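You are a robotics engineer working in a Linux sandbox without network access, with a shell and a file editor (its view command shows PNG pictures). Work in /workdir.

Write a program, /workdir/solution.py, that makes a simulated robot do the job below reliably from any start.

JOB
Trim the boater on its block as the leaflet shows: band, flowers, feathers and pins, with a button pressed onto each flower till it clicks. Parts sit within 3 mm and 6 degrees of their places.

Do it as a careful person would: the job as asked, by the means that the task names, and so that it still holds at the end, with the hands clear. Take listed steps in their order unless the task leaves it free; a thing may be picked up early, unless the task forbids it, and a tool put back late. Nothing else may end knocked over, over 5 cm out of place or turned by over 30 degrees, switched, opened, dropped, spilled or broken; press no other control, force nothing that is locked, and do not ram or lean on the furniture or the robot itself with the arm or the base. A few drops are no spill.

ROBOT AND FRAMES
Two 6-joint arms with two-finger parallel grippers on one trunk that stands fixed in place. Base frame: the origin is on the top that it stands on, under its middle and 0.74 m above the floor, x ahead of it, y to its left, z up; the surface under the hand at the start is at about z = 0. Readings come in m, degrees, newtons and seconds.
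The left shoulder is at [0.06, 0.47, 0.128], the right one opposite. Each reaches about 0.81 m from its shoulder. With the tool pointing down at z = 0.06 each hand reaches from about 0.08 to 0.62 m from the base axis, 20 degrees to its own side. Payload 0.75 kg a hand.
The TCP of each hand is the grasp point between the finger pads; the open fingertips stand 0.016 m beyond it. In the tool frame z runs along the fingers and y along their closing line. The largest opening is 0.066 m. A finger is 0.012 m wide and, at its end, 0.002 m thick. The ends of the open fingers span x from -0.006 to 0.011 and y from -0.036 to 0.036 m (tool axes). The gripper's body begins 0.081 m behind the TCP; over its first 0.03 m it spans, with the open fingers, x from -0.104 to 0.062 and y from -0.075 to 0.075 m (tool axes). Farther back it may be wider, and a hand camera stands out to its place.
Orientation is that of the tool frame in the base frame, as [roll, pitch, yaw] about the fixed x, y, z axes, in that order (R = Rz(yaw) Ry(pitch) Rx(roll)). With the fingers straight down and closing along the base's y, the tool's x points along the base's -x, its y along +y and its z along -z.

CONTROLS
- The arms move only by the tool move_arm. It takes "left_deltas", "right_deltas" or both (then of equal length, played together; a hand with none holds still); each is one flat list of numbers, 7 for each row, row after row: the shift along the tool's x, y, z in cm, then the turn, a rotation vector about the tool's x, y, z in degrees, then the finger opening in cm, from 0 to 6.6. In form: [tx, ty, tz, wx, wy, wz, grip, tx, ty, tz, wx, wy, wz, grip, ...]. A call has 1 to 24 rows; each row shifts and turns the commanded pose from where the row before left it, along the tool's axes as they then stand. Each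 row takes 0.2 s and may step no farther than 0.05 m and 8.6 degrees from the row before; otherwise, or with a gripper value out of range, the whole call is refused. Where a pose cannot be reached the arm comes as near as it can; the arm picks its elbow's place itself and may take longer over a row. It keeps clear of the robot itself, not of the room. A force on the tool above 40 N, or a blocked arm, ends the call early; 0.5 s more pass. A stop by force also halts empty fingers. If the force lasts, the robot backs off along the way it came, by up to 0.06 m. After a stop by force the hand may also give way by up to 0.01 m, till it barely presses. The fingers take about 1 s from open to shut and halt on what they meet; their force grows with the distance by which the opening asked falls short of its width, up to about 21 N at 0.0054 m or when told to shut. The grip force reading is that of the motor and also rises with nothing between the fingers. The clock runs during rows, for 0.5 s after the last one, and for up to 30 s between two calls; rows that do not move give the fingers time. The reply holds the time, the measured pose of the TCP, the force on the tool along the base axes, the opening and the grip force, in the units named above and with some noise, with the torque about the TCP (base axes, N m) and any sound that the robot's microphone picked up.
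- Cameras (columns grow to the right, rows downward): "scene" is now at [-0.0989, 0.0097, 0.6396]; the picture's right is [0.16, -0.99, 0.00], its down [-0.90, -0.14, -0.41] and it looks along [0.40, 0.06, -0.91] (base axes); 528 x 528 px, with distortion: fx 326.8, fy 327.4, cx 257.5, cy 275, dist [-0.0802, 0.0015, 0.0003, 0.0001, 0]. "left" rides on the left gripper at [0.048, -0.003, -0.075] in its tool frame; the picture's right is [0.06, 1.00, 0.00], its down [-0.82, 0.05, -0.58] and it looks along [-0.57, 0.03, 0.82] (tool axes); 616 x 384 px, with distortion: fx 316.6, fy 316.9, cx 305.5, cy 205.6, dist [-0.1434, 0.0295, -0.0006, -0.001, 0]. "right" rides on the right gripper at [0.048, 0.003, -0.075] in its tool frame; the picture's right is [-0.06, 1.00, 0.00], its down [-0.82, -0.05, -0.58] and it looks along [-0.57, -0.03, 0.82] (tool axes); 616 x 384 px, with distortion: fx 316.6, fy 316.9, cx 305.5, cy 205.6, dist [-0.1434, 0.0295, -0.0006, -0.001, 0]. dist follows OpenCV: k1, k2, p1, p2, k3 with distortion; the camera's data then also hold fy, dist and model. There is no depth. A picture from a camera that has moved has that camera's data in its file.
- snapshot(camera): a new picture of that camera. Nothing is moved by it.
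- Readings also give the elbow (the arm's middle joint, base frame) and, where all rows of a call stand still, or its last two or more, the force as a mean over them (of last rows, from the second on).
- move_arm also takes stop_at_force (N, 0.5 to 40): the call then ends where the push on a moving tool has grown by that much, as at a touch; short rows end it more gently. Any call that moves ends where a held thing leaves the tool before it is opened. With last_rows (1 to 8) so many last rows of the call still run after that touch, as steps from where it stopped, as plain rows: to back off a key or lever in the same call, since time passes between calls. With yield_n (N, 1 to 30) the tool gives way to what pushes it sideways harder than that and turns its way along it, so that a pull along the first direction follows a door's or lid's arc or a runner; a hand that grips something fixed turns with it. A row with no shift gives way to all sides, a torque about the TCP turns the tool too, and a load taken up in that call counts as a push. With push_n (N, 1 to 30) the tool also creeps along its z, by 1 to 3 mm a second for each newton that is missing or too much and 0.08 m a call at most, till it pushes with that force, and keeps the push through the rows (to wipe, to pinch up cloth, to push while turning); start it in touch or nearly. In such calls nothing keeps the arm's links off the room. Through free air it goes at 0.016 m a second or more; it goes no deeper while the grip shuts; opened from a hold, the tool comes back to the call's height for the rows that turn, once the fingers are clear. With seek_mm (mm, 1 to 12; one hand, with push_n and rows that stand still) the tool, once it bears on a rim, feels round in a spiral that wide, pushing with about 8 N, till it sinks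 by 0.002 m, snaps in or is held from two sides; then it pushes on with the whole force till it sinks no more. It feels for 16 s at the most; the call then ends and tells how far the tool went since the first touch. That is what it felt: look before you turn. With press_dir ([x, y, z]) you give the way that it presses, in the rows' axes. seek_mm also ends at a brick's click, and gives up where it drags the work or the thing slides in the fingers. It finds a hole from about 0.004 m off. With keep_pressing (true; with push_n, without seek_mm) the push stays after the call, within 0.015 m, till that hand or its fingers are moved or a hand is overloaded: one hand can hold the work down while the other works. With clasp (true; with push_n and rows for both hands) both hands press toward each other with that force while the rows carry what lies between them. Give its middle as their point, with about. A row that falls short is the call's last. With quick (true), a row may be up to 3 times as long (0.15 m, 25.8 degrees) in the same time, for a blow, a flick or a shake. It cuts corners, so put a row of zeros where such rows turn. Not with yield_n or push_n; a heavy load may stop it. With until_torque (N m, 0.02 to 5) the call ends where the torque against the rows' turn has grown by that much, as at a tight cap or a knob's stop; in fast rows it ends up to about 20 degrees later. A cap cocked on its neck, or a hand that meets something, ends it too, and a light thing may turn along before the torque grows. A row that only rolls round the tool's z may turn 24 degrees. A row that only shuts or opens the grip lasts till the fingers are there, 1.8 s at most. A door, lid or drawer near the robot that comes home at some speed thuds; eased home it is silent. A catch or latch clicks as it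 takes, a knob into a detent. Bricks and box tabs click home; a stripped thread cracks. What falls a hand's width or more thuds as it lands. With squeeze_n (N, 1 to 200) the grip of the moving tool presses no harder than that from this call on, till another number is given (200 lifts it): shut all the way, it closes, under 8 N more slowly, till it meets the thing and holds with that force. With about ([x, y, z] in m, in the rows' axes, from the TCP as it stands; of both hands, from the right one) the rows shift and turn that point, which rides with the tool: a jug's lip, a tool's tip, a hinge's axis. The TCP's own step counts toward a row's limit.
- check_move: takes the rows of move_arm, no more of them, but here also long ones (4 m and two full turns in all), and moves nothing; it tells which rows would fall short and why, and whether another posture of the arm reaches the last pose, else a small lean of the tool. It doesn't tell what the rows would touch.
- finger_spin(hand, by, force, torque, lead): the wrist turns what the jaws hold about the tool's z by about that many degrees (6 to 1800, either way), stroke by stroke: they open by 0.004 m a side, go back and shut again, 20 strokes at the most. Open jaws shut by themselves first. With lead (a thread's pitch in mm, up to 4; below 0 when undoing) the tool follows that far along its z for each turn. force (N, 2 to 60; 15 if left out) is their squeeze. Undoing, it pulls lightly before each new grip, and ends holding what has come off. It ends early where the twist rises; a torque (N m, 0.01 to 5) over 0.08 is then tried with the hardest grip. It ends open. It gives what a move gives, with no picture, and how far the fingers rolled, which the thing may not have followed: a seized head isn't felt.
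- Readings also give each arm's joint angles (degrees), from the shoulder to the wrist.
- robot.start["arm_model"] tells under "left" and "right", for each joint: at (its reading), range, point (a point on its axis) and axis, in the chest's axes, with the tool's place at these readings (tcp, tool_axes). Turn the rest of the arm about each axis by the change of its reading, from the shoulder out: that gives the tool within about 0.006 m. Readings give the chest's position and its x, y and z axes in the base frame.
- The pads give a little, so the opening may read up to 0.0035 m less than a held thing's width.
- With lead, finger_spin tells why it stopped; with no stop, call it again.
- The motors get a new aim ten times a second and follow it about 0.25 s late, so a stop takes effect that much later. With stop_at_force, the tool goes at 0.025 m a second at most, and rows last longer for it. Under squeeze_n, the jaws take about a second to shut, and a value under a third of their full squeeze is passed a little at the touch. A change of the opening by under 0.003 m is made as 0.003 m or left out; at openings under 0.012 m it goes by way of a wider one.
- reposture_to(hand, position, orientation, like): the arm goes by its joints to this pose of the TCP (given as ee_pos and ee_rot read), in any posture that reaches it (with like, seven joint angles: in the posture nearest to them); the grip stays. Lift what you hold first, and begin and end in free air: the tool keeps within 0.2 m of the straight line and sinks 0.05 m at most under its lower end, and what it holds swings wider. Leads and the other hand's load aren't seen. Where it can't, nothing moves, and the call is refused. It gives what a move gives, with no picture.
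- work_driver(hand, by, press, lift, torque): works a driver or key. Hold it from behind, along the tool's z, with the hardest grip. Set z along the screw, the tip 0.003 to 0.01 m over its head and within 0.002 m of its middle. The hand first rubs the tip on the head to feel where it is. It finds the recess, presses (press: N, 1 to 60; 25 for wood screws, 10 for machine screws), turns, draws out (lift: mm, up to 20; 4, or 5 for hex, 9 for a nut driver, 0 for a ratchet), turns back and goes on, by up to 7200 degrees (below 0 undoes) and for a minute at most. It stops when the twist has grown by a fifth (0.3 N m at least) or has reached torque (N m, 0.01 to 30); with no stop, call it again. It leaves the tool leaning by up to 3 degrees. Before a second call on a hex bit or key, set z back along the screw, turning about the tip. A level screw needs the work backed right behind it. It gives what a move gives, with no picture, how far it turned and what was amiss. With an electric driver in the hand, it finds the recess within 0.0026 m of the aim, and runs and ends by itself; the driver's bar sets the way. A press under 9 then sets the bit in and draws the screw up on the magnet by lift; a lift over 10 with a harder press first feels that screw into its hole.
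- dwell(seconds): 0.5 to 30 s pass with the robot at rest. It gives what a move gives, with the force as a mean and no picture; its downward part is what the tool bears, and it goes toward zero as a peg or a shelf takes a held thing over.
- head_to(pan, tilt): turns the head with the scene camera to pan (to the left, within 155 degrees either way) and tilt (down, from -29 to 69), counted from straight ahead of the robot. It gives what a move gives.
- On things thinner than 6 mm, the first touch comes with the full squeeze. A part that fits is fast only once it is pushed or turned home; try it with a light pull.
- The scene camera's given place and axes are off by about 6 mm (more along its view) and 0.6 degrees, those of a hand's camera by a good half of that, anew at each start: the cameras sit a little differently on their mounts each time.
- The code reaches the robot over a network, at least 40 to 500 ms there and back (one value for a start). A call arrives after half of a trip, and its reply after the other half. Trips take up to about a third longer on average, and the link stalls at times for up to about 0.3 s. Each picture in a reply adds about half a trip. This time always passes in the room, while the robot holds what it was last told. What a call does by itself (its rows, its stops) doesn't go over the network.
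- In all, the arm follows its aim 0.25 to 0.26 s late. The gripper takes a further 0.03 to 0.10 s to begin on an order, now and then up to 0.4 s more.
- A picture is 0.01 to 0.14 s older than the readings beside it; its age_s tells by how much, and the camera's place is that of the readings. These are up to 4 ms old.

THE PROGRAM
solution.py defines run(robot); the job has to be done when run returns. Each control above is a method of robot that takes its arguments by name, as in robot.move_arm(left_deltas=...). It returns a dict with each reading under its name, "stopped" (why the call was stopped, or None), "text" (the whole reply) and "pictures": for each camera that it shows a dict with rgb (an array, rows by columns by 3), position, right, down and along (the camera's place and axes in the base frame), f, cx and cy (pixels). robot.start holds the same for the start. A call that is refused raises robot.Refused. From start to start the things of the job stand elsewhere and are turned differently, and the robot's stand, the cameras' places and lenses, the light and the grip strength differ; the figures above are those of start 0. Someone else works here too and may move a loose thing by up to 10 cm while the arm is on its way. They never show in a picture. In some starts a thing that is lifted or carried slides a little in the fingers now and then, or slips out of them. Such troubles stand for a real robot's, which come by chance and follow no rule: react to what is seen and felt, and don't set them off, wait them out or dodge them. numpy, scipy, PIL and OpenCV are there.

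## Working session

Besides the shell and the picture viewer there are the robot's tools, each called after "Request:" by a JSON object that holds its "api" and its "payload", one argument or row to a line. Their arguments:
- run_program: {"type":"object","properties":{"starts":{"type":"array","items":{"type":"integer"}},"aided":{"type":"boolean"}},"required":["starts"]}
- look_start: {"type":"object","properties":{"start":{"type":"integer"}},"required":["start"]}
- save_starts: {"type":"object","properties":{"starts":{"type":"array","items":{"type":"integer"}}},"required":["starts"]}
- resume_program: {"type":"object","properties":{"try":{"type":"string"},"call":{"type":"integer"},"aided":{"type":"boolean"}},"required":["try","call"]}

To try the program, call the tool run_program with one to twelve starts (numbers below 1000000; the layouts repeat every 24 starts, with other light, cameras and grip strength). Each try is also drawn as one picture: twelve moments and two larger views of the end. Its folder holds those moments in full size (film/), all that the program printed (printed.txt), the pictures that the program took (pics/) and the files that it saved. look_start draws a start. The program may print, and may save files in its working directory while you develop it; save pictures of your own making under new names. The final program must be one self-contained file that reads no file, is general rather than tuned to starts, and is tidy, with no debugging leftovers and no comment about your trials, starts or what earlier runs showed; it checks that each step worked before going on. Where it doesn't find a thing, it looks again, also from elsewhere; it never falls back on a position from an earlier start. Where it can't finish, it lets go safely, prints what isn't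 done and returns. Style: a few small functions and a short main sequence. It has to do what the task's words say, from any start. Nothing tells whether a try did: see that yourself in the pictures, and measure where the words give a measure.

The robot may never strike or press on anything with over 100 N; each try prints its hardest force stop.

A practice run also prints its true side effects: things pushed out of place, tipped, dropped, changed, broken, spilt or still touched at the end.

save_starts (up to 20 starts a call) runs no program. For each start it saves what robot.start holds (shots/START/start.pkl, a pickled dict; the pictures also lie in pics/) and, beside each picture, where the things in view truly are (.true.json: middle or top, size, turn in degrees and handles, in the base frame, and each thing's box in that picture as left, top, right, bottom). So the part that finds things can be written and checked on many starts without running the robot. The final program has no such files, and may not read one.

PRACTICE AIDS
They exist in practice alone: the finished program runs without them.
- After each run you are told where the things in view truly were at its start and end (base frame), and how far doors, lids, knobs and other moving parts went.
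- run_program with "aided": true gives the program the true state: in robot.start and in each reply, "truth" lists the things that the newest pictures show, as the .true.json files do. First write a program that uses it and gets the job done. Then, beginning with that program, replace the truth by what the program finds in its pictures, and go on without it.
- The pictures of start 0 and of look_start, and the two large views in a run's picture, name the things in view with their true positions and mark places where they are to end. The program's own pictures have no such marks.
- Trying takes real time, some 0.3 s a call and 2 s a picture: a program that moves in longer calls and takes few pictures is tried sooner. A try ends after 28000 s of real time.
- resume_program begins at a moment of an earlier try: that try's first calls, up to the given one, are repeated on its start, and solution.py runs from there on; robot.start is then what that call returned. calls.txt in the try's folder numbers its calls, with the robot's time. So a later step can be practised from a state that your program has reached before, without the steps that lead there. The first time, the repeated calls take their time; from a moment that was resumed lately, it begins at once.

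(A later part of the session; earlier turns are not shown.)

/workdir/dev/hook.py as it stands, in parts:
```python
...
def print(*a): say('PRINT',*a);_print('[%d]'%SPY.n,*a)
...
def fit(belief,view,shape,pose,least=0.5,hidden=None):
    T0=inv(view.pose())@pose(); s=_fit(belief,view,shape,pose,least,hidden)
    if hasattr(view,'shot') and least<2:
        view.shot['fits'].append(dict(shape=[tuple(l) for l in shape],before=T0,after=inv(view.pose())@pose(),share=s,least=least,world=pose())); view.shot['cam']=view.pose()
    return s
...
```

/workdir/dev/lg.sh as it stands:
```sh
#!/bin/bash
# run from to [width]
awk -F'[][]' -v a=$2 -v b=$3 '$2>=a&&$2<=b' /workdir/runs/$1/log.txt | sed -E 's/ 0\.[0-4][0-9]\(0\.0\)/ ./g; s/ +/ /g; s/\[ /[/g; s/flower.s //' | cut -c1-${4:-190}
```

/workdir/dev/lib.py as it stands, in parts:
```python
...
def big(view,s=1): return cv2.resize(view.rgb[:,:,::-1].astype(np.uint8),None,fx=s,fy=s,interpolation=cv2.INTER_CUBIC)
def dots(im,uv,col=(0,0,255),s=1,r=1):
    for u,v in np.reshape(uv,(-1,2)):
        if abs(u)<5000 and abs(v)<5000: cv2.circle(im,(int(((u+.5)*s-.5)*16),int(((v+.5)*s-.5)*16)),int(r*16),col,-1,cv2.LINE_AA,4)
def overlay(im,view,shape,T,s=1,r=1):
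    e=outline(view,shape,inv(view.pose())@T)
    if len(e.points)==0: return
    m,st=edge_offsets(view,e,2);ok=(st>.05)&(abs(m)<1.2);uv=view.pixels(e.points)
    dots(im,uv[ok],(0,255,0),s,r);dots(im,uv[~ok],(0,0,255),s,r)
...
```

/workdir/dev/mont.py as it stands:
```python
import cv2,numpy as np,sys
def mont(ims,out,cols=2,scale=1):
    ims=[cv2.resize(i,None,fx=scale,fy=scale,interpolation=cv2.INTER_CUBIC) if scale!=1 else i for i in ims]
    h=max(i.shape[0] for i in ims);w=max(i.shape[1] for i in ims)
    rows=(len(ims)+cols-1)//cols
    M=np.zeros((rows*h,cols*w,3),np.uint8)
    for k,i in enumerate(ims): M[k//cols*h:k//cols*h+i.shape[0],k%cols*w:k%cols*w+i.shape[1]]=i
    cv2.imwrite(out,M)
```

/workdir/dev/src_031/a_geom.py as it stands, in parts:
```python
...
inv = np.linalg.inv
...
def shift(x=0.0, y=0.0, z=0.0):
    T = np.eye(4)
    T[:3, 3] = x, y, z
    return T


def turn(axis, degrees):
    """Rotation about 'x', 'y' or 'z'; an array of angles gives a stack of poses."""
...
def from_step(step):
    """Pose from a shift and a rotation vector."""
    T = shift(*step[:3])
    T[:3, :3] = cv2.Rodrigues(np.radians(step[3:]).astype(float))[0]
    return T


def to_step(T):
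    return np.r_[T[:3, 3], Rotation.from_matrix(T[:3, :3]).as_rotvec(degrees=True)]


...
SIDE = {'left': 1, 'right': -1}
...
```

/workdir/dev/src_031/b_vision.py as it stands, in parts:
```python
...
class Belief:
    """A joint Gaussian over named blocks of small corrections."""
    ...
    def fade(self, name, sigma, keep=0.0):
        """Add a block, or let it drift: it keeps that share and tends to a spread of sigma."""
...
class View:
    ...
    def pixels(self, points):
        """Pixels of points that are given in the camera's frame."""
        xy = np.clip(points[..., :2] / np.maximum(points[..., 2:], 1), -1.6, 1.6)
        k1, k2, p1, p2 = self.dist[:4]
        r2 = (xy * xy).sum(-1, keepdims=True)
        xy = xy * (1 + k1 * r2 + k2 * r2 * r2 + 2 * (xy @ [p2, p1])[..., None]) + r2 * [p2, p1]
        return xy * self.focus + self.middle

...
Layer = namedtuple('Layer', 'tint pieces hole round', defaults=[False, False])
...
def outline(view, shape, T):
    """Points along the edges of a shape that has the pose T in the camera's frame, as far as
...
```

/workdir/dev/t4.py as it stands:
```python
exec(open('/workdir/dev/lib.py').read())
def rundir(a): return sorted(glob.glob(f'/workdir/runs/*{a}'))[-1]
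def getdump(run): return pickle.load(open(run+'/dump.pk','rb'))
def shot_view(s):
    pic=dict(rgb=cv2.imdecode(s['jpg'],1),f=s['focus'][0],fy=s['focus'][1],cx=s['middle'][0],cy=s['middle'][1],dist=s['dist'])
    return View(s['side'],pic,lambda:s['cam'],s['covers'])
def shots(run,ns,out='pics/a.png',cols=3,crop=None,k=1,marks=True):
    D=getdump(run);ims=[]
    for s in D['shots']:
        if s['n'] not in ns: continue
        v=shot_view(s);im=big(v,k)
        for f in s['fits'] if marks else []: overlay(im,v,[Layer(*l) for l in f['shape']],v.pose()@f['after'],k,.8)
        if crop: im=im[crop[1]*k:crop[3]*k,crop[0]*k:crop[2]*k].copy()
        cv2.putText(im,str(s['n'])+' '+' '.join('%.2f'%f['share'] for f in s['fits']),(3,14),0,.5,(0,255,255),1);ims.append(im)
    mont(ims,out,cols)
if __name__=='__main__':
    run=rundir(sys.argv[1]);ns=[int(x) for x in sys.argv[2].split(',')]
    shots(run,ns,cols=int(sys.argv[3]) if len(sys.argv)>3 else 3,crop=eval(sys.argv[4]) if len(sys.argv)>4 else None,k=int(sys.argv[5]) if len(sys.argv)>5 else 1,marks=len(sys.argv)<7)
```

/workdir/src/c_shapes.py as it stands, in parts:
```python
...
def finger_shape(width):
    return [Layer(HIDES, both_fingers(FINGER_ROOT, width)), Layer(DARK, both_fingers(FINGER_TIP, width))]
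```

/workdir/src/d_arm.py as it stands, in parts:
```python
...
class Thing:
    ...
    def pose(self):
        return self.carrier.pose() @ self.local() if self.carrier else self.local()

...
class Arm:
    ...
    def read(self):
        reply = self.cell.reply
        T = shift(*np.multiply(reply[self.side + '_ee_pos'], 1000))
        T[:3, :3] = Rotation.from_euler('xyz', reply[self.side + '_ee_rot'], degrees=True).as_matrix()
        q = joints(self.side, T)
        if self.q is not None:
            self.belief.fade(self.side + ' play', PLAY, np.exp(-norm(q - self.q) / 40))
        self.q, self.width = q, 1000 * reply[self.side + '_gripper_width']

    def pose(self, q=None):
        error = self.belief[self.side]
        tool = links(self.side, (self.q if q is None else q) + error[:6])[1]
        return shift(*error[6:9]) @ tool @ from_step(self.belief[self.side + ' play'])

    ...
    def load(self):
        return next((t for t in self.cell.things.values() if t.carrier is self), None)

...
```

```bash
cd /workdir; dev/lg.sh 033_start207 0 180 170 | grep -v "survey" | head -90; cat dev/lib.py
```

```text
[11] calibrated right ['0.85 0.92', '0.83 0.99', '0.75 0.93'] [0.7 1.2 -0.9 1.3 -0.8 0.7 -0.4 -11.4 11.9 4.5 -3.1 2.2 -0. -1.5 1.1]
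[18] calibrated left ['0.98 1.00', '0.98 1.00', '1.00 1.00'] [-0.5 0.1 0.1 2.3 1. -5. -1.7 2.4 -1.5 -2.2 3.5 -0.5 -0.1 0.8 -0.1]
[20] GRIP band left 2 2.6
[23] first l 1.00(1.8) 0.91(2.0) band [137. 278.8 -0.1] yaw -167.2 tilt 0.0 TRUE [138. 273. 13.] -167.0 0
[23] GRIP band left 2 2.0
[25] glance l . 0.92(0.5) band [136.9 278.7 -0.1] yaw -167.1 tilt 0.1 TRUE [138. 273. 13.] -167.0 0
[35] descend left -0.7 [-0.2 -0.2 0.7 0.1 -0.1 -0.1] [-2.2, 2.2, 0.7]
[36] closed 48.2 [0.8 -0.1 0.8 -0. -0.1 -0. ]
[39] hold l 1.00(0.5) 0.98(0.6) band [141.5 275.4 69.2] yaw -167.2 tilt 1.5 TRUE [142. 270. 82.] -167.0 1 | in hand [0.5 -0.6 0.8 -0. -0. -0.4] w48.2
[41] hold l 1.00(0.5) 0.96(0.1) band [338.2 24. 120.4] yaw -89.9 tilt 0.4 TRUE [343. 15. 134.] -90.0 0 | in hand [0.5 -0.5 0.7 -0.1 -0.1 -0.3] w48.2
[45] descend left -0.5 [0.4 0.6 0.2 0.1 0.2 -0.1] [0.0, 1.5, 3.0]
[46] hold l 1.00(0.2) 0.96(0.3) band [338.2 25.7 98.6] yaw -89.9 tilt 0.3 TRUE [343. 17. 112.] -90.0 0 | in hand [0.5 -0.6 0.6 -0. 0. -0.4] w48.2
[48] descend left 1.6 [0.4 0.5 -1.6 0.1 0. 0. ] [0.3, 0.4, 2.2]
[49] hold l 1.00(0.1) 0.98(0.2) band [338. 25.3 93.7] yaw -89.9 tilt 0.1 TRUE [343. 16. 107.] -90.0 0 | in hand [0.5 -0.6 0.5 -0. 0. -0.4] w48.2
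[58] descend left 0.8 [0.1 0. -0.8 -0.1 -0. 0. ] [-0.2, -1.0, 3.8]
[59] hold l 1.00(0.5) 0.95(0.1) band [337.8 25.1 48. ] yaw -89.9 tilt 0.1 TRUE [343. 16. 61.] -90.0 0 | in hand [0.5 -0.5 0.5 0.1 0.1 -0.3] w48.2
[62] descend left 0.1 [-0. 0.1 -0.1 -0. 0. 0.1] [0.2, -0.8, 3.0]
[63] hold l 1.00(0.2) 0.94(0.5) band [337. 24.7 33. ] yaw -90.1 tilt 0.2 TRUE [342. 16. 46.] -90.0 0 | in hand [0.5 -0.6 0.3 -0. 0.2 -0.4] w48.2
[65] descend left -0.2 [0.6 0. -0.1 0. 0.2 -0.2] [0.8, -0.3, 3.7]
[66] hold l 1.00(0.3) 0.94(0.2) band [337.6 25.2 27.5] yaw -89.8 tilt 0.1 TRUE [342. 16. 40.] -90.0 0 | in hand [0.5 -0.6 0.4 -0. 0.2 -0.4] w48.2
[71] rest 1.00(0.3) 0.86(0.1) band [337.2 25. 25. ] yaw -89.8 tilt 0.4 TRUE [342. 17. 38.] -90.0 0 off [-0. -0. -0. -0.2 -0.5 0.1]
[71] let go hat [342. 20. 55.] -90.0 0 band [342. 17. 38.] -90.0 0
[71] GRIP pink flower left 0 2.4
[75] colour pink flower red 0.08 yellow 0.00 pink 0.97 blue 0.00
[75] first l 0.99(1.3) 1.00(0.4) 1.00(1.5) pink flower [184. 124. 0.1] yaw -7.2 tilt 0.0 TRUE [189. 120. 6.] 53.0 0
[75] GRIP pink flower left 0 2.3
[77] glance l 1.00(0.5) 1.00(0.3) 0.97(0.4) pink flower [184.1 124.1 0.2] yaw -7.2 tilt 0.0 TRUE [189. 120. 6.] 53.0 0
[82] descend left -0.8 [0.7 -0.2 0.9 -0.1 0.3 -0.1] [-0.4, 1.4, 1.4]
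[83] closed 39.8 [1. 0. 1.5 0.1 -0.3 0.1]
[86] hold l 1.00(0.4) 1.00(0.2) 0.92(1.4) pink flower [184. 124.1 68.9] yaw -127.4 tilt 0.8 TRUE [188. 119. 74.] 53.0 0 | in hand [0.4 -0.1 1.8 0.6 0.3 0.2] w39.8
[88] hold l 0.97(0.8) 1.00(1.4) 0.93(1.2) pink flower [242.7 -8.9 74.7] yaw -149.2 tilt 1.0 TRUE [247. -14. 79.] 31.0 1 | in hand [0.3 -0.1 2. 0.7 0.7 0.3] w39.8
[91] descend left 1.9 [1. 1.1 -1.9 0.1 -0.1 0.1] [0.7, -0.4, 3.5]
[92] hold l 0.97(0.1) 0.93(0.1) 0.93(1.0) pink flower [242.4 -9.9 57.2] yaw -150.1 tilt 0.1 TRUE [247. -15. 62.] 30.0 1 | in hand [0.2 -0.1 2.1 0.8 0.7 0.2] w39.8
[98] descend left -1.3 [0.9 -0.2 1.3 0.1 -0.1 0. ] [3.8, -7.0, 1.0]
[99] hold l 0.96(0.2) . 0.94(1.0) pink flower [241.8 -9. 47.1] yaw -149.8 tilt 0.0 TRUE [246. -14. 51.] 30.0 1 | in hand [0.2 -0.1 2.1 0.7 0.7 0.3] w39.8
[104] descend left -0.3 [-0. 0.3 0.2 0. -0.4 0.1] [1.6, -3.1, 2.5]
[105] hold l 0.95(0.7) . 0.93(1.1) pink flower [241.1 -9.8 33.5] yaw -150.0 tilt 0.1 TRUE [245. -15. 38.] 30.0 2 | in hand [0.1 -0.1 2.2 0.6 1. 0.4] w39.6
[109] rest 0.95(0.4) 0.99(0.0) 0.98(1.1) pink flower [240.7 -10.4 25.8] yaw 29.9 tilt 1.1 TRUE [245. -15. 31.] 30.0 0 off [-0.1 0.2 1. -0.6 0.8 -0.4]
[109] let go hat [342. 19. 55.] -90.0 0 band [342. 16. 38.] -90.0 0
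[109] GRIP red flower right 0 8.0
[115] colour red flower red 1.00 yellow 0.00 pink 0.09 blue 0.00
[115] first r . . . 0.99(4.5) 0.96(5.6) . red flower [345.3 -275.4 0. ] yaw 99.7 tilt 0.0 TRUE [346. -280. 6.] -20.0 0
[115] GRIP red flower right 0 7.6
[117] glance r . . . 0.96(0.3) red flower [345.3 -275.3 0. ] yaw 99.8 tilt 0.1 TRUE [346. -280. 6.] -20.0 0
[122] descend left 6.3 [0.4 1.1 -6.3 0.6 0.2 -0.3] [1.5, 1.6, 8.2]
[125] PRINT spill red flower the fingers missed the red flower
[125] GRIP yellow flower right 0 3.6
[127] colour yellow flower red 0.00 yellow 0.99 pink 0.00 blue 0.00
[127] first r 1.00(3.6) . 0.82(0.9) 0.99(3.8) . yellow flower [381.9 -149.1 0.1] yaw 1.7 tilt 0.0 TRUE [386. -155. 6.] -178.0 0
[127] GRIP yellow flower right 0 3.4
[129] glance r 1.00(0.5) . 0.95(0.2) 0.95(0.3) yellow flower [381.8 -149.2 0.1] yaw 1.7 tilt 0.0 TRUE [386. -155. 6.] -178.0 0
[134] descend left 6.4 [1.2 -2.7 -6.4 -0.7 -0.4 0.8] [0.7, 0.9, 7.9]
[137] PRINT spill yellow flower the fingers missed the yellow flower
[137] GRIP blue flower right 0 3.3
[139] colour blue flower red 0.00 yellow 0.00 pink 0.00 blue 1.00
[139] first r 0.99(3.2) 0.85(0.7) 0.93(0.3) 1.00(0.7) blue flower [86.5 -85.2 0.1] yaw 14.1 tilt 0.0 TRUE [90. -89. 6.] 14.0 0
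[139] GRIP blue flower right 0 3.0
[141] colour blue flower red 0.00 yellow 0.00 pink 0.00 blue 1.00
[141] first r 1.00(1.4) 0.91(3.5) . 0.99(0.9) blue flower [87.1 -86. 0.1] yaw 14.4 tilt 0.0 TRUE [90. -89. 6.] 14.0 0
[141] GRIP blue flower right 0 2.8
[143] glance r . . . 0.98(0.8) blue flower [87.1 -86.1 0.1] yaw 14.4 tilt 0.0 TRUE [90. -89. 6.] 14.0 0
[148] descend left 6.2 [-1.8 1.3 -6.2 0.4 0.8 0.6] [-0.3, 2.2, 10.8]
[151] PRINT spill blue flower the fingers missed the blue flower
[151] GRIP red button right 0 5.7
[153] first r . . . 1.00(8.7) 1.00(4.4) . red button [327.3 -187.4 -0. ] yaw -8.6 tilt 0.0 TRUE [327. -188. 7.] -102.0 0
[153] GRIP red button right 0 5.6
[155] glance r . . . 1.00(0.8) red button [327.2 -187.6 -0. ] yaw -4.0 tilt 0.0 TRUE [327. -188. 7.] -102.0 0
[160] descend left 4.7 [-0.5 -0.4 -4.7 -0.1 0.2 -0. ] [-1.2, -0.2, 6.6]
[163] PRINT spill red button the fingers missed the red flower's button
[163] GRIP blue button right 0 0.8
[165] first r . . . 0.97(6.7) . blue button [279.6 -285.5 0. ] yaw -6.7 tilt 0.0 TRUE [278. -284. 7.] 3.0 0
[165] GRIP blue button right 0 0.8
[167] glance r . . . 1.00(1.0) blue button [279.4 -285.8 0. ] yaw -11.6 tilt 0.0 TRUE [278. -284. 7.] 3.0 0
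[172] descend left 5.7 [-0.4 0.3 -5.7 -0.1 0.3 0.4] [-2.5, -2.4, 9.2]
[175] PRINT spill blue button the fingers missed the blue flower's button
[178] rest 1.00(2.5) . 0.88(1.4) 0.86(3.1) 1.00(0.3) first pin [418.7 270.9 27.6] yaw -89.0 tilt 1.1 TRUE [424. 265. 38.] -89.0 0 off [-150.3 63.8 -22.1 -0.9 0.2 0.8]
[178] inspected first pin False
[178] GRIP first pin left 0 1.0
[180] first l . . . 1.00(0.2) 0.91(0.7) first pin [418.6 271.1 27.8] yaw -89.6 tilt 0.5 TRUE [424. 265. 38.] -89.0 0
[180] GRIP first pin left 0 0.5
import sys,glob,pickle,json,time,os
sys.path.append('/workdir/dev')
from mont import mont
for f in sorted(glob.glob('/workdir/src/[a-z]_*.py')): exec(compile(open(f).read(),f,'exec'))
np.set_printoptions(precision=1,suppress=True,linewidth=200)
def big(view,s=1): return cv2.resize(view.rgb[:,:,::-1].astype(np.uint8),None,fx=s,fy=s,interpolation=cv2.INTER_CUBIC)
def dots(im,uv,col=(0,0,255),s=1,r=1):
    for u,v in np.reshape(uv,(-1,2)):
        if abs(u)<5000 and abs(v)<5000: cv2.circle(im,(int(((u+.5)*s-.5)*16),int(((v+.5)*s-.5)*16)),int(r*16),col,-1,cv2.LINE_AA,4)
def overlay(im,view,shape,T,s=1,r=1):
    e=outline(view,shape,inv(view.pose())@T)
    if len(e.points)==0: return
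    m,st=edge_offsets(view,e,2);ok=(st>.05)&(abs(m)<1.2);uv=view.pixels(e.points)
    dots(im,uv[ok],(0,255,0),s,r);dots(im,uv[~ok],(0,0,255),s,r)
def given(p):
    T=shift(*np.multiply(p['position'],1e3));T[:3,:3]=np.transpose([p['right'],p['down'],p['along']]);return T
def gview(p,cam='scene'):
    T=given(p);return View(cam,p,lambda:T)
def truth_of(layout):
    T={}
    for f in glob.glob(f'/workdir/shots/{layout%24}/pics/*.true.json'):
        for t in json.load(open(f))['things']: T[(t['name'],tuple(t['centre']))]=t
    return [dict(t,p=np.array(t['centre'])*1e3) for t in T.values()]
def collected():
    return {int(f.split('start')[1].split('/')[0]):pickle.load(open(f,'rb')) for f in sorted(glob.glob('/workdir/runs/016*/views.pk'))}
```

```bash
cd /workdir; python3 - <<'P'
exec(open('dev/t4.py').read().split("if __name__")[0])
D=getdump(rundir('033_start207'))
print([(s['n'],s['side']) for s in D['shots']][:12])
ns=[s['n'] for s in D['shots'] if s['side']=='right'][:3]
shots(rundir('033_start207'),ns+[129],cols=2)
P
grep -h calibrated runs/03[0-3]*/log.txt | sed -E 's/ +/ /g' | cut -c1-160 | awk '{print}' | sort -t"'" -k2 | head -14
```

```text
[(4, 'scene'), (7, 'right'), (9, 'right'), (11, 'right'), (14, 'left'), (16, 'left'), (18, 'left'), (20, 'scene'), (23, 'left'), (25, 'left'), (39, 'left'), (41, 'left')]
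[11] calibrated right ['0.72 0.94', '0.75 1.00', '0.71 1.00'] [-0.1 -0.2 -0.1 2.1 -0.7 1.3 -1. 2.4 -2.1 2.9 3.3 -4.1 0. -0.2 0.3]
[11] calibrated right ['0.74 0.94', '0.75 0.97', '0.71 1.00'] [-0.2 -0.2 -0.1 2.1 -0.7 1.3 -2.2 2.6 -2.4 2.9 3.2 -4.2 -0. -0.2 0.3]
[10] calibrated right ['0.75 0.81', '0.99 1.00', '0.93 1.00'] [ 1.3 0.4 -0.7 -5.6 0.9 -3.2 0.3 6.6 -3. 2.8 0.9 4. 0.3 -0. 0. ]
[11] calibrated right ['0.76 0.86', '0.75 1.00', '0.70 1.00'] [ 0.1 -1.3 1.1 -0.5 -1.4 1.2 -6. 4.4 -7.8 3.8 -0.1 2.3 0.1 0.1 -0.6]
[11] calibrated right ['0.77 0.91', '0.77 1.00', '0.75 1.00'] [-0.8 -0.5 -0.4 2.3 -0. 0.7 1.7 -2.2 -8.6 3.7 5. 3.8 0.2 -0.5 0.4]
[11] calibrated right ['0.77 0.94', '0.74 0.97', '0.72 1.00'] [-0.2 -0.2 -0.1 2.1 -0.7 1.3 -1.7 1.5 -2.3 2.9 3.2 -4.2 -0. -0.2 0.3]
[18] calibrated left ['0.77 0.99', '0.66 1.00', '0.92 1.00'] [-0.5 -0.1 0.2 1.2 1.7 -1.8 8. -5.2 -2.3 -2.1 1.4 3.4 -0.1 0.2 0.1]
[11] calibrated right ['0.78 0.93', '0.85 0.99', '0.83 1.00'] [-1.1 0. 0.1 2.3 1.4 1.5 6.3 -0.9 -0.7 0.8 1.5 -1.7 -0. 0.1 -0.1]
[19] calibrated left ['0.80 0.99', '0.76 0.99', '0.88 0.99'] [-1.8 0.5 -0.7 5. -0.5 -4.2 2.7 -2.5 -2.8 -2.7 0.7 -1.8 -0.1 0.1 -0.1]
[11] calibrated right ['0.85 0.92', '0.83 0.99', '0.75 0.93'] [ 0.7 1.2 -0.9 1.3 -0.8 0.7 -0.4 -11.4 11.9 4.5 -3.1 2.2 -0. -1.5 1.1]
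[12] calibrated right ['0.87 0.95', '0.99 1.00', '0.91 0.99'] [ 0.9 -0.3 0.1 -1.6 0.3 -1.6 1.6 -4.9 -2.4 -2.3 -3.1 -3.1 -0.4 -0.2 0.2]
[11] calibrated right ['0.88 0.67', '0.98 1.00', '0.89 1.00'] [ 0. -0.3 0.2 1.2 -2.3 6. -3.6 -5.8 -3. 0.4 -3.3 1.3 -0.1 -0. -0.1]
[18] calibrated left ['0.89 0.99', '0.88 0.99', '0.88 0.93'] [ 1.1 1. 0.1 0.4 -0.6 -2.6 -10.9 4. 12.7 3.7 2.2 0.7 0.5 -0.8 0.8]
[11] calibrated right ['0.90 0.84', '0.88 0.99', '0.88 0.97'] [ -1.5 0.8 -0.1 1.7 -1.8 1.9 -12. -4.5 12.6 -2.9 -1.4 0.2 0.2 1.5 -1.3]
```

View /workdir/pics/a.png

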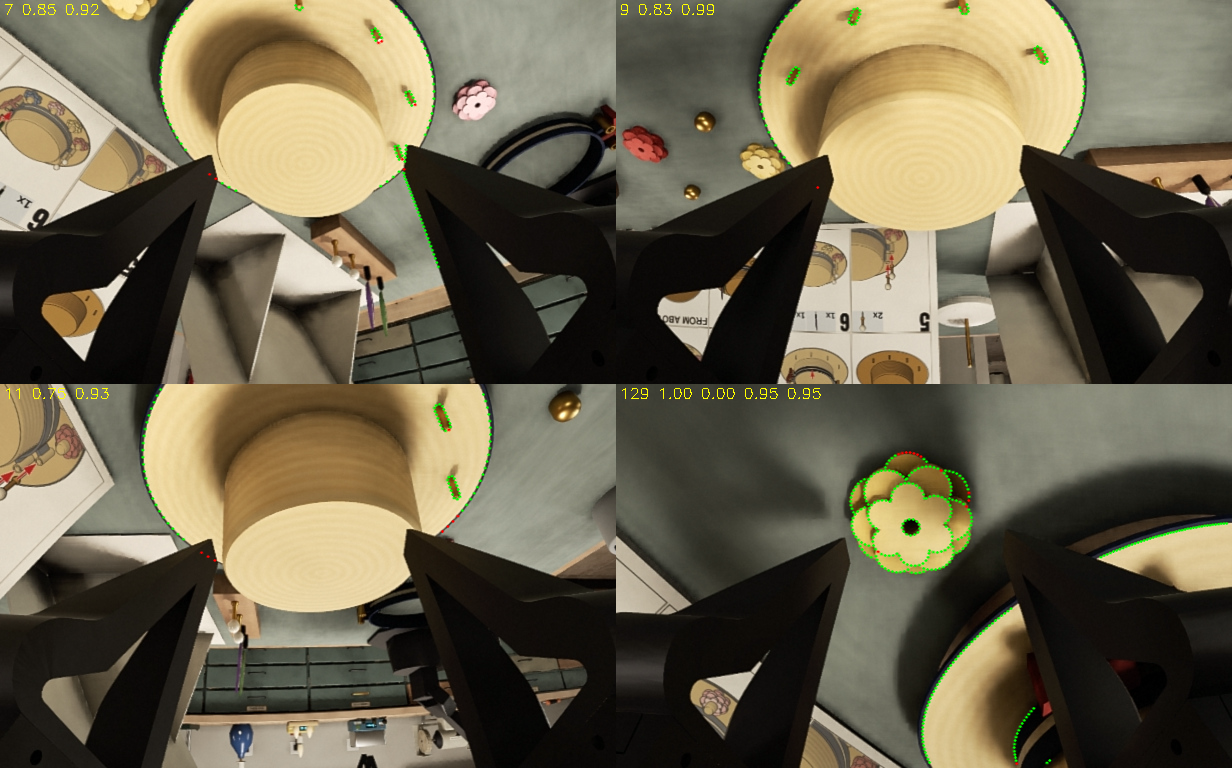

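```bash
cd /workdir; grep -H calibrated runs/0[23]*/log.txt | sed -E 's/ +/ /g; s/\[ /[/' | python3 -c "
import sys,re
rows=[]
for l in sys.stdin:
    m=re.findall(r'\[([-0-9. ]+)\]',l)[-1].split()
    if len(m)==15: rows.append((max(abs(float(x)) for x in m[12:]),l.split('/')[1],l.split('calibrated')[1].strip()))
rows.sort(reverse=True);print(len(rows))
for r in rows[:10]: print(*r)
"
python3 - <<'P'
exec(open('dev/t4.py').read().split("if __name__")[0])
D=getdump(rundir('033_start207'))
ims=[]
for s in [s for s in D['shots'] if s['n'] in (7,9,16)]:
    v=shot_view(s);v.covers=[];k=4;im=big(v,k);f=s['fits'][0]
    sh=[Layer(*l) for l in f['shape']]
    e=outline(v,sh,f['before']);dots(im,v.pixels(e.points),(255,128,0),k,1)
    overlay(im,v,sh,v.pose()@f['after'],k,1.2)
    im=(255*(im/255.)**.6).astype(np.uint8)
    ims.append(np.hstack([im[140*k:290*k,130*k:240*k],im[140*k:290*k,380*k:490*k]]))
    print(to_step(inv(f['before'])@f['after']))
mont(ims[:3:2],'pics/a.png',2)
P
```

```text
134
1.5 033_start207 right ['0.85 0.92', '0.83 0.99', '0.75 0.93'] [0.7 1.2 -0.9 1.3 -0.8 0.7 -0.4 -11.4 11.9 4.5 -3.1 2.2 -0. -1.5 1.1]
1.5 032_start130 right ['0.90 0.84', '0.88 0.99', '0.88 0.97'] [-1.5 0.8 -0.1 1.7 -1.8 1.9 -12. -4.5 12.6 -2.9 -1.4 0.2 0.2 1.5 -1.3]
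0.8 033_start207 left ['0.98 1.00', '0.98 1.00', '1.00 1.00'] [-0.5 0.1 0.1 2.3 1. -5. -1.7 2.4 -1.5 -2.2 3.5 -0.5 -0.1 0.8 -0.1]
0.8 031_start123 left ['0.89 0.99', '0.88 0.99', '0.88 0.93'] [1.1 1. 0.1 0.4 -0.6 -2.6 -10.9 4. 12.7 3.7 2.2 0.7 0.5 -0.8 0.8]
0.6 033_start209 left ['0.96 0.96', '1.00 1.00', '0.97 1.00'] [0.2 -0.6 0.2 -1.2 -0.7 -0.3 3.9 0.7 -2.8 -1.4 0.4 3.9 -0. 0.6 -0. ]
0.6 032_start129 right ['0.76 0.86', '0.75 1.00', '0.70 1.00'] [0.1 -1.3 1.1 -0.5 -1.4 1.2 -6. 4.4 -7.8 3.8 -0.1 2.3 0.1 0.1 -0.6]
0.6 031_start119 left ['0.99 1.00', '0.98 1.00', '0.95 1.00'] [-0.6 0. -0.1 1.8 -0.7 -0.7 -0.7 3.9 -2.2 0. -1.4 0.3 -0.4 0.6 0.2]
0.6 022_start49 left ['1.00 1.00', '0.98 1.00', '0.95 0.99'] [-0.7 0.5 -0.1 2.5 0.9 -2.6 0. -5.2 -1.1 -1.8 -2.8 2.8 -0.3 0.6 -0.1]
0.6 020_start49 left ['1.00 1.00', '0.97 1.00', '0.95 1.00'] [-0.7 0.6 -0.2 2.6 0.9 -2.6 0. -5. -1. -1.8 -2.8 2.8 -0.3 0.6 -0.1]
0.5 033_start208 left ['0.98 1.00', '0.99 0.99', '0.98 1.00'] [0.1 0.5 -0.3 -1.2 2.3 -1.3 12.2 -3.5 0.3 1. -1.1 0.2 -0.5 0.4 0.2]
[-1.2 -2.1 -3.9 -0.3  0.3 -1.5]
[-0.  -0.1  0.1 -0.2  0.  -0.1]
[ 0.   0.  -0.   0.1 -0.   0. ]
```

View /workdir/pics/a.png

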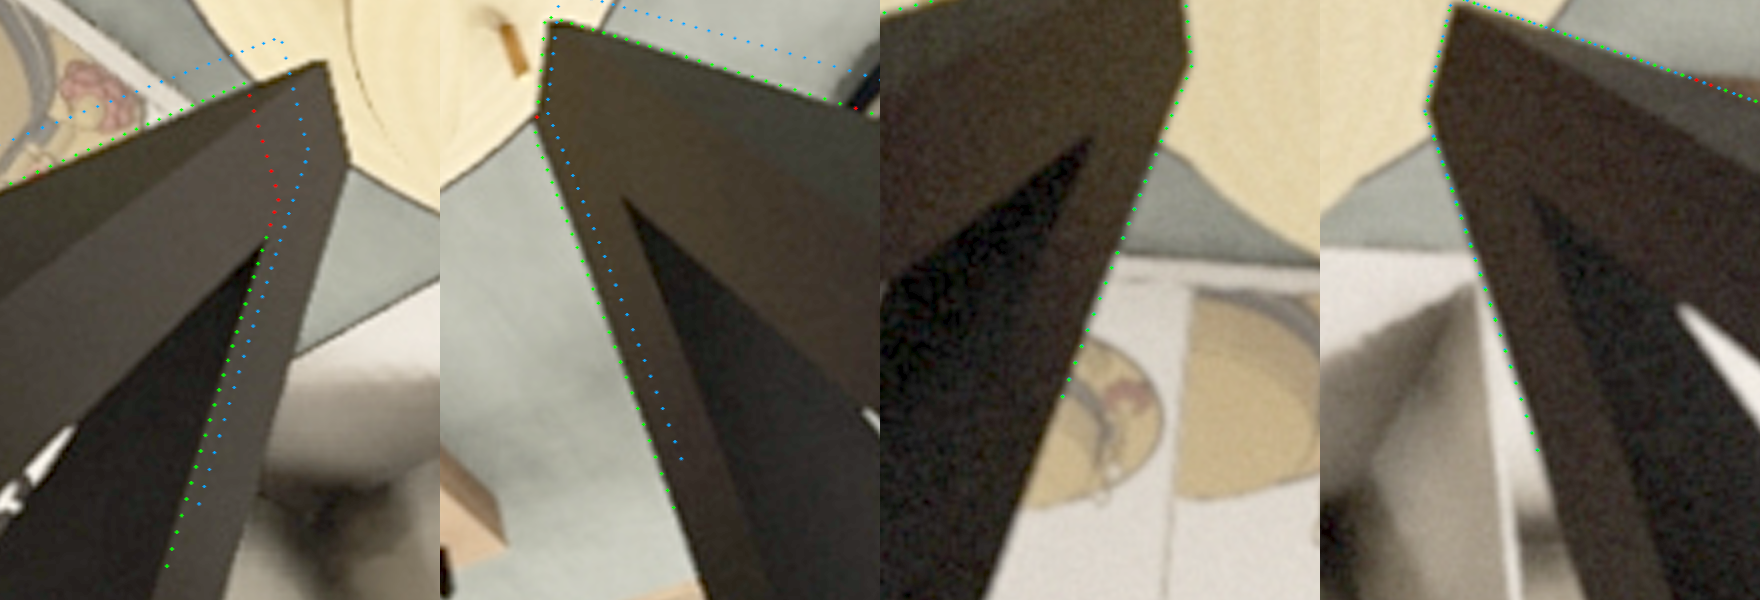

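```bash
cd /workdir; cat > dev/t30.py <<'P'
exec(open('dev/t4.py').read().split("if __name__")[0])
import re
if not os.path.exists('dev/fingers.pk'):
    data=[]
    for run in sorted(glob.glob('runs/0[23]*')):
        if not os.path.exists(run+'/dump.pk') or not os.path.exists(run+'/log.txt'): continue
        L=[l for l in open(run+'/log.txt') if 'calibrated' in l]
        if len(L)<2: continue
        D=getdump(run)
        for l in L:
            side=l.split()[2];m=np.array(re.findall(r'\[([-0-9. ]+)\]',l)[-1].split(),float)
            if len(m)!=15: continue
            n=int(l[1:l.index(']')]);S=[s for s in D['shots'] if s['side']==side and s['n']<=n][-3:]
            w=[x[3] for x in D['log'] if x[0]<=n and side+'_gripper_width' in x[3]][-1][side+'_gripper_width']*1e3
            data.append((run[5:],side,m[9:],w,[{k:v for k,v in s.items() if k!='fits'} for s in S]))
    pickle.dump(data,open('dev/fingers.pk','wb'))
data=pickle.load(open('dev/fingers.pk','rb'))
def trial(side,w,S,mode):
    b=Belief();b.fade('m',(3.5,)*3+(.4,)*3);s=SIDE[side]
    V=[shot_view(x) for x in S];v=V[-1];v.covers=[]
    v.pose=lambda: shift(48,-3*s,-74.7)@turn('z',90-3.45*s)@turn('x',-35.1)@from_step(b['m'])
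    v.rgb=mode(np.array([x.rgb for x in V]))
    return fit(b,v,finger_shape(w),lambda:np.eye(4),.3),b['m'].copy()
modes={'max':lambda a:a.max(0),'mean':lambda a:a.mean(0),'max+100':lambda a:a.max(0)+100,'mean+100':lambda a:a.mean(0)+100,'mean+200':lambda a:a.mean(0)+200}
if __name__=='__main__':
  for name,mode in modes.items():
    R=[(r,side,m,*trial(side,w,S,mode)) for r,side,m,w,S in data]
    d=np.array([x[4]-x[2] for x in R]);print(name,'median',np.median(d,0).round(2).tolist(),'mad',np.median(abs(d),0).round(2).tolist(),'low shares',np.sort([x[3] for x in R])[:8].round(2).tolist())
    for x in R:
        if abs(x[4]-x[2])[:3].max()>1.5: print('   ',x[0],x[1],x[2],'->',x[4],'%.2f'%x[3])
P
python3 dev/t30.py
```

```text
max median [0.04, 0.11, 0.06, 0.1, -0.01, -0.01] mad [0.2, 0.12, 0.07, 0.1, 0.11, 0.03] low shares [0.71, 0.75, 0.83, 0.83, 0.83, 0.83, 0.89, 0.9]
    030_start112 left [-1.8  0.  -8.1 -0.1  0.1 -0.4] -> [ 2.3 -2.1  0.5 -0.1 -0.6  0.8] 0.93
    030_start58 right [ 2.9  3.2 -4.2 -0.  -0.2  0.3] -> [ 3.3  3.9 -5.8  0.  -0.6 -0. ] 0.83
    031_start58 right [ 2.9  3.3 -4.1  0.  -0.2  0.3] -> [ 3.2  3.8 -5.6  0.  -0.5  0. ] 0.83
    032_start130 right [-2.9 -1.4  0.2  0.2  1.5 -1.3] -> [ 7.1 -2.7  3.  -0.1 -0.8  1. ] 0.90
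    033_start202 right [ 3.7  5.   3.8  0.2 -0.5  0.4] -> [-0.1  6.8 -0.1  0.4 -0.3 -0.8] 0.71
    033_start207 right [ 4.5 -3.1  2.2 -0.  -1.5  1.1] -> [-0.7 -0.8 -7.7 -0.2 -0.3 -0.2] 1.00
mean median [0.01, 0.12, 0.04, 0.1, -0.02, -0.01] mad [0.17, 0.12, 0.05, 0.1, 0.08, 0.03] low shares [0.75, 0.76, 0.78, 0.88, 0.89, 0.91, 0.91, 0.92]
    030_start112 left [-1.8  0.  -8.1 -0.1  0.1 -0.4] -> [ 2.4 -2.1  0.7 -0.1 -0.7  0.8] 0.91
    031_start123 left [ 3.7  2.2  0.7  0.5 -0.8  0.8] -> [-1.1  4.4 -7.9  0.4  0.3 -0.2] 1.00
    033_start202 right [ 3.7  5.   3.8  0.2 -0.5  0.4] -> [ 0.5  6.2  1.7  0.4 -0.4 -0.6] 0.76
    033_start207 right [ 4.5 -3.1  2.2 -0.  -1.5  1.1] -> [-0.7 -0.8 -7.7 -0.2 -0.3 -0.2] 1.00
max+100 median [0.04, 0.11, 0.06, 0.1, -0.01, -0.01] mad [0.19, 0.12, 0.07, 0.1, 0.11, 0.03] low shares [0.71, 0.83, 0.83, 0.84, 0.84, 0.86, 0.86, 0.87]
    030_start58 right [ 2.9  3.2 -4.2 -0.  -0.2  0.3] -> [ 3.1  3.8 -5.7  0.  -0.5  0. ] 0.83
    032_start123 left [-1.1  4.2 -8.   0.3  0.3 -0.2] -> [ 2.5  1.7  1.   0.3 -0.2  0.8] 0.90
    032_start129 right [ 3.8 -0.1  2.3  0.1  0.1 -0.6] -> [ 6.  -1.3  6.9  0.2 -0.4 -0.1] 0.94
    032_start130 right [-2.9 -1.4  0.2  0.2  1.5 -1.3] -> [ 7.1 -2.7  3.  -0.1 -0.8  1. ] 0.89
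    033_start202 right [ 3.7  5.   3.8  0.2 -0.5  0.4] -> [-0.1  6.7  0.1  0.4 -0.3 -0.8] 0.71
mean+100 median [0.01, 0.12, 0.04, 0.1, -0.02, -0.01] mad [0.16, 0.13, 0.04, 0.1, 0.08, 0.03] low shares [0.73, 0.73, 0.74, 0.85, 0.86, 0.88, 0.9, 0.9]
    032_start123 left [-1.1  4.2 -8.   0.3  0.3 -0.2] -> [ 2.4  1.6  1.   0.2 -0.1  0.8] 0.90
    032_start130 right [-2.9 -1.4  0.2  0.2  1.5 -1.3] -> [ 7.  -2.7  3.1 -0.1 -0.7  1. ] 0.86
    033_start202 right [ 3.7  5.   3.8  0.2 -0.5  0.4] -> [ 1.4  5.1  4.7  0.4 -0.4 -0.3] 0.73
mean+200 median [0.02, 0.12, 0.04, 0.1, -0.02, -0.01] mad [0.16, 0.13, 0.04, 0.1, 0.08, 0.03] low shares [0.72, 0.73, 0.8, 0.8, 0.83, 0.85, 0.86, 0.87]
    030_start112 left [-1.8  0.  -8.1 -0.1  0.1 -0.4] -> [ 2.1 -2.2  0.6 -0.1 -0.5  0.8] 0.88
    032_start123 left [-1.1  4.2 -8.   0.3  0.3 -0.2] -> [ 2.2  1.7  0.7  0.2 -0.1  0.8] 0.80
    032_start130 right [-2.9 -1.4  0.2  0.2  1.5 -1.3] -> [ 6.8 -2.8  3.  -0.1 -0.7  1.1] 0.86
    033_start202 right [ 3.7  5.   3.8  0.2 -0.5  0.4] -> [ 2.2  4.1  7.3  0.3 -0.3 -0. ] 0.99
```

```bash
cd /workdir; cat > dev/t31.py <<'P'
exec(open('dev/t30.py').read().split("modes=")[0])
def trial(side,w,S,mode,z):
    b=Belief();b.fade('m',(3.5,)*3+(.4,)*3);s=SIDE[side];b.mean[2]=z
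    V=[shot_view(x) for x in S];v=V[-1];v.covers=[]
    v.pose=lambda: shift(48,-3*s,-74.7)@turn('z',90-3.45*s)@turn('x',-35.1)@from_step(b['m'])
    v.rgb=mode(np.array([x.rgb for x in V]))
    return fit(b,v,finger_shape(w),lambda:np.eye(4),.3),b['m'].copy()
modes={'mean':lambda a:a.mean(0),'mean+100':lambda a:a.mean(0)+100}
for name,mode in modes.items():
    print(name)
    for r,side,m,w,S in data:
        R=[trial(side,w,S,mode,z) for z in (0,-7,7)];best=max(R,key=lambda x:x[0])
        if abs(best[1]-m)[:3].max()>1.2 or best[0]<.9: print('   ',r,side,m,'->',best[1],*['%.2f'%x[0] for x in R])
P
python3 dev/t31.py
```

```text
mean
    026_start58 right [ 2.9  3.3 -4.2  0.  -0.2  0.3] -> [ 6.5 -0.4  7.  -0.3 -0.5  1.4] 0.75 0.71 0.77
    031_start123 left [ 3.7  2.2  0.7  0.5 -0.8  0.8] -> [-1.1  4.4 -7.9  0.4  0.3 -0.2] 1.00 1.00 0.91
    031_start58 right [ 2.9  3.3 -4.1  0.  -0.2  0.3] -> [ 3.1  3.3 -4.1  0.1 -0.3  0.2] 0.89 0.82 0.80
    032_start129 right [ 3.8 -0.1  2.3  0.1  0.1 -0.6] -> [ 6.  -1.4  7.   0.2 -0.4 -0.1] 0.78 0.74 1.00
    032_start130 right [-2.9 -1.4  0.2  0.2  1.5 -1.3] -> [ 2.7  0.4 -8.   0.1  0.  -0.2] 0.91 1.00 0.89
    032_start58 right [ 2.9  3.2 -4.2 -0.  -0.2  0.3] -> [ 3.3  3.5 -4.6  0.  -0.4  0.2] 0.88 0.87 0.59
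    033_start202 right [ 3.7  5.   3.8  0.2 -0.5  0.4] -> [ 2.2  4.1  7.3  0.3 -0.4 -0. ] 0.76 0.68 1.00
    033_start207 right [ 4.5 -3.1  2.2 -0.  -1.5  1.1] -> [-0.7 -0.8 -7.7 -0.2 -0.3 -0.2] 1.00 1.00 0.92
mean+100
    026_start58 right [ 2.9  3.3 -4.2  0.  -0.2  0.3] -> [ 6.8 -0.4  7.4 -0.1 -0.7  1.4] 0.74 0.72 0.84
    030_start58 right [ 2.9  3.2 -4.2 -0.  -0.2  0.3] -> [ 3.1  3.4 -4.2  0.1 -0.3  0.2] 0.88 0.88 0.82
    031_start123 left [ 3.7  2.2  0.7  0.5 -0.8  0.8] -> [-1.1  4.4 -8.   0.4  0.3 -0.2] 0.90 1.00 0.90
    031_start58 right [ 2.9  3.3 -4.1  0.  -0.2  0.3] -> [ 3.1  3.4 -4.3  0.1 -0.3  0.2] 0.85 0.87 0.83
    032_start129 right [ 3.8 -0.1  2.3  0.1  0.1 -0.6] -> [ 6.  -1.4  7.   0.2 -0.4 -0.1] 0.73 0.71 1.00
    032_start130 right [-2.9 -1.4  0.2  0.2  1.5 -1.3] -> [ 2.8  0.4 -8.   0.1 -0.  -0.2] 0.86 0.97 0.88
    032_start58 right [ 2.9  3.2 -4.2 -0.  -0.2  0.3] -> [ 3.3  3.5 -4.4  0.1 -0.4  0.2] 0.90 0.88 0.77
    033_start202 right [ 3.7  5.   3.8  0.2 -0.5  0.4] -> [ 2.2  4.1  7.3  0.3 -0.3 -0. ] 0.73 0.64 0.99
    033_start207 right [ 4.5 -3.1  2.2 -0.  -1.5  1.1] -> [-0.7 -0.7 -7.8 -0.2 -0.3 -0.2] 0.91 1.00 0.92
```

```bash
cd /workdir; cat > dev/t32.py <<'P'
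exec(open('dev/t30.py').read().split("modes=")[0])
ims=[]
for r,side,m,w,S in data:
    if (r,side) in (('026_start58','right'),('032_start129','right')):
      for z in (0,7):
        b=Belief();b.fade('m',(3.5,)*3+(.4,)*3);s=SIDE[side];b.mean[2]=z
        V=[shot_view(x) for x in S];v=V[-1];v.covers=[]
        v.pose=lambda: shift(48,-3*s,-74.7)@turn('z',90-3.45*s)@turn('x',-35.1)@from_step(b['m'])
        v.rgb=np.mean([x.rgb for x in V],0)
        sh=fit(b,v,finger_shape(w),lambda:np.eye(4),.3);k=2;im=big(v,k);im=(255*(im/255.)**.6).astype(np.uint8)
        overlay(im,v,finger_shape(w),np.eye(4),k,1.2);ims.append(im[120*k:310*k,110*k:500*k])
mont(ims,'pics/a.png',2)
P
python3 dev/t32.py
```

```text
(no output)
```

View /workdir/pics/a.png

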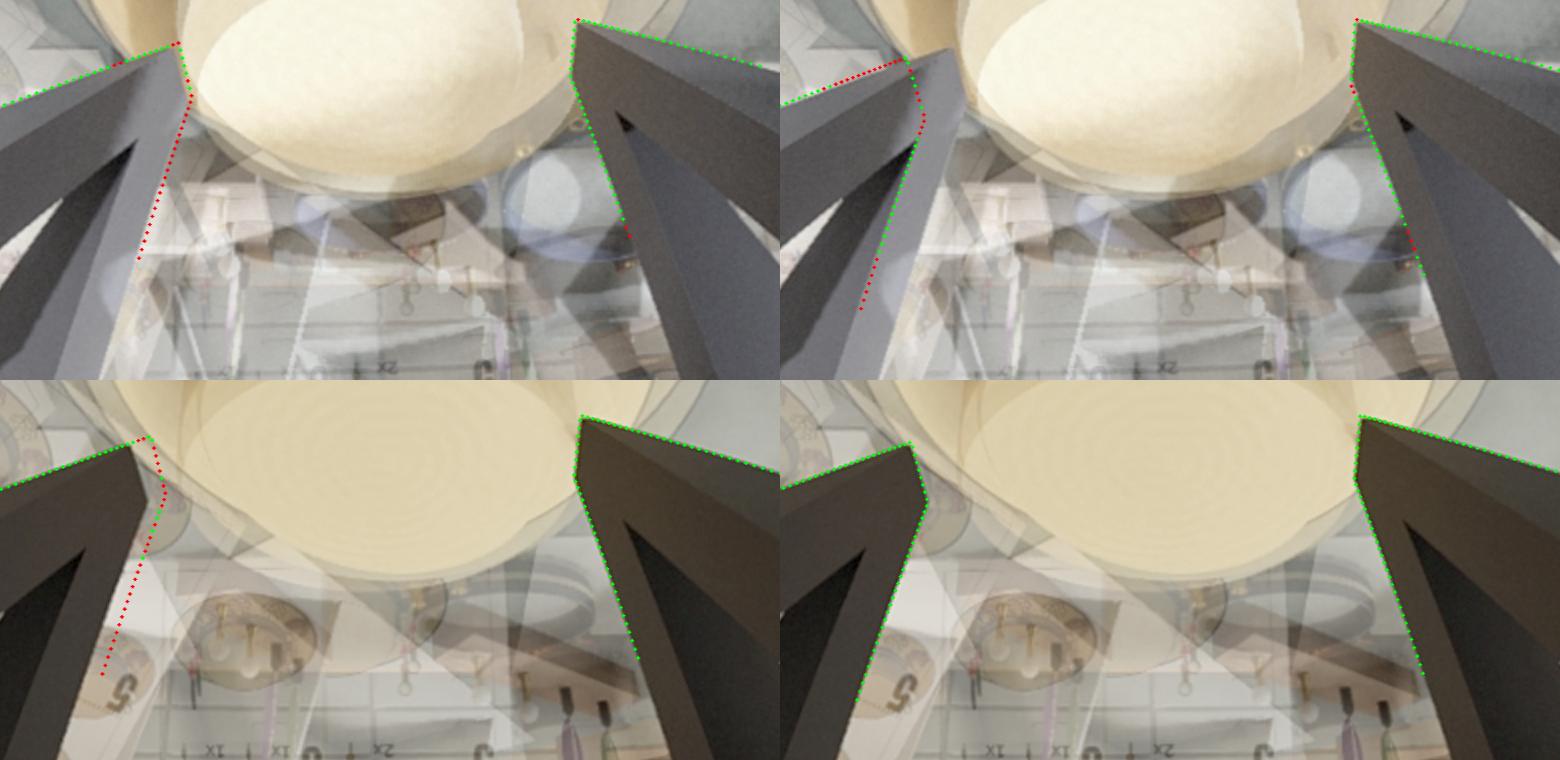

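```bash
cd /workdir; cat > dev/t31.py <<'P'
exec(open('dev/t30.py').read().split("modes=")[0])
def trial(side,w,v,z):
    b=Belief();b.fade('m',(3.5,)*3+(.4,)*3);s=SIDE[side];b.mean[2]=z
    v.covers=[]
    v.pose=lambda: shift(48,-3*s,-74.7)@turn('z',90-3.45*s)@turn('x',-35.1)@from_step(b['m'])
    return fit(b,v,finger_shape(w),lambda:np.eye(4),.3),b['m'].copy()
A=[]
for r,side,m,w,S in data:
    V=[shot_view(x) for x in S]
    R=[trial(side,w,v,z) for v in V for z in (0,-7,7)];best=max(R,key=lambda x:x[0]);A.append(best[1])
    wrong=max([x[0] for x in R if abs(x[1]-best[1])[:3].max()>1.5],default=0)
    if abs(best[1]-m)[:3].max()>1.2 or best[0]<.95 or wrong>.93: print('   ',r,side,m,'->',best[1],*['%.2f'%x[0] for x in R],'wrong %.2f'%wrong)
A=np.array(A);print(A.mean(0).round(2).tolist(),A.std(0).round(2).tolist(),abs(A).max(0))
P
python3 dev/t31.py
```

```text
    026_start58 right [ 2.9  3.3 -4.2  0.  -0.2  0.3] -> [ 2.8  3.5 -4.2  0.1 -0.1  0.2] 0.76 0.77 0.58 0.68 0.68 0.62 0.71 0.71 0.70 wrong 0.71
    030_start110 right [ 0.7  3.8 -3.1  0.1 -0.   0.2] -> [ 0.9  4.  -3.2  0.2 -0.1  0.2] 0.98 0.98 0.92 0.99 0.99 0.89 0.99 0.99 0.94 wrong 0.94
    030_start112 left [-1.8  0.  -8.1 -0.1  0.1 -0.4] -> [-1.8  0.2 -8.   0.   0.1 -0.4] 0.99 0.99 0.93 0.91 1.00 0.89 0.91 0.98 0.92 wrong 0.93
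    030_start58 right [ 2.9  3.2 -4.2 -0.  -0.2  0.3] -> [ 2.8  3.4 -4.2  0.1 -0.2  0.2] 0.76 0.60 0.60 0.66 0.67 0.62 0.71 0.73 0.67 wrong 0.73
    030_start58 left [ 2.   1.6 -4.2 -0.2  0.1 -0.1] -> [ 1.8  1.8 -4.1 -0.   0.2 -0.1] 0.95 0.94 0.72 0.76 0.75 0.69 0.94 0.94 0.83 wrong 0.83
    031_start120 left [-2.8  0.3 -2.8 -0.   0.1  0. ] -> [-3.1  0.3 -2.7  0.   0.3  0.1] 0.99 0.99 0.94 0.99 0.99 0.92 1.00 1.00 0.92 wrong 0.94
    031_start122 right [ 0.8  1.5 -1.7 -0.   0.1 -0.1] -> [ 1.3  1.8 -1.5  0.2 -0.2 -0.1] 0.78 0.78 0.78 0.85 0.85 0.62 0.82 0.78 0.70 wrong 0.78
    031_start122 left [-2.7  0.7 -1.8 -0.1  0.1 -0.1] -> [-3.   0.8 -1.9 -0.   0.3 -0. ] 0.79 0.79 0.76 0.79 0.79 0.64 0.89 0.71 0.78 wrong 0.78
    031_start123 left [ 3.7  2.2  0.7  0.5 -0.8  0.8] -> [-0.9  4.3 -7.9  0.4  0.2 -0.2] 0.88 0.98 0.87 0.88 1.00 0.89 0.90 0.99 0.89 wrong 0.90
    031_start58 right [ 2.9  3.3 -4.1  0.  -0.2  0.3] -> [ 3.2  3.9 -5.5  0.1 -0.5  0.1] 0.72 0.72 0.61 0.74 0.68 0.64 0.72 0.73 0.68 wrong 0.73
    032_start129 right [ 3.8 -0.1  2.3  0.1  0.1 -0.6] -> [ 6.1 -1.3  6.9  0.2 -0.4 -0.1] 0.75 0.70 0.99 0.99 0.56 0.99 0.95 0.68 0.96 wrong 0.75
    032_start130 right [-2.9 -1.4  0.2  0.2  1.5 -1.3] -> [ 2.8  0.5 -8.   0.1 -0.  -0.2] 0.90 0.91 0.85 0.87 0.95 0.36 0.88 0.94 0.79 wrong 0.90
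    032_start58 right [ 2.9  3.2 -4.2 -0.  -0.2  0.3] -> [ 2.8  3.5 -4.2  0.2 -0.1  0.2] 0.78 0.63 0.63 0.76 0.75 0.64 0.73 0.74 0.70 wrong 0.74
    032_start58 left [ 1.9  1.6 -4.2 -0.2  0.1 -0.1] -> [ 1.8  1.8 -4.1 -0.   0.2 -0.1] 0.95 0.95 0.71 0.73 0.45 0.67 0.95 0.95 0.86 wrong 0.86
    033_start201 left [ 0.   2.7 -6.4  0.4  0.5  0.3] -> [ 0.2  2.7 -6.4  0.4  0.5  0.3] 0.97 0.97 0.84 0.99 0.99 0.93 1.00 1.00 0.87 wrong 0.93
    033_start202 right [ 3.7  5.   3.8  0.2 -0.5  0.4] -> [ 2.2  4.1  7.3  0.3 -0.4 -0. ] 0.75 0.60 0.95 0.75 0.61 0.99 0.74 0.61 0.96 wrong 0.75
    033_start207 right [ 4.5 -3.1  2.2 -0.  -1.5  1.1] -> [-0.7 -0.8 -7.7 -0.2 -0.3 -0.3] 0.80 0.96 0.86 0.97 0.97 0.66 0.84 0.88 0.78 wrong 0.86
[0.15, 1.0, -0.69, 0.05, 0.04, -0.03] [2.27, 2.1, 3.21, 0.19, 0.29, 0.19] [6.8 4.7 8.  0.4 0.6 0.5]
```

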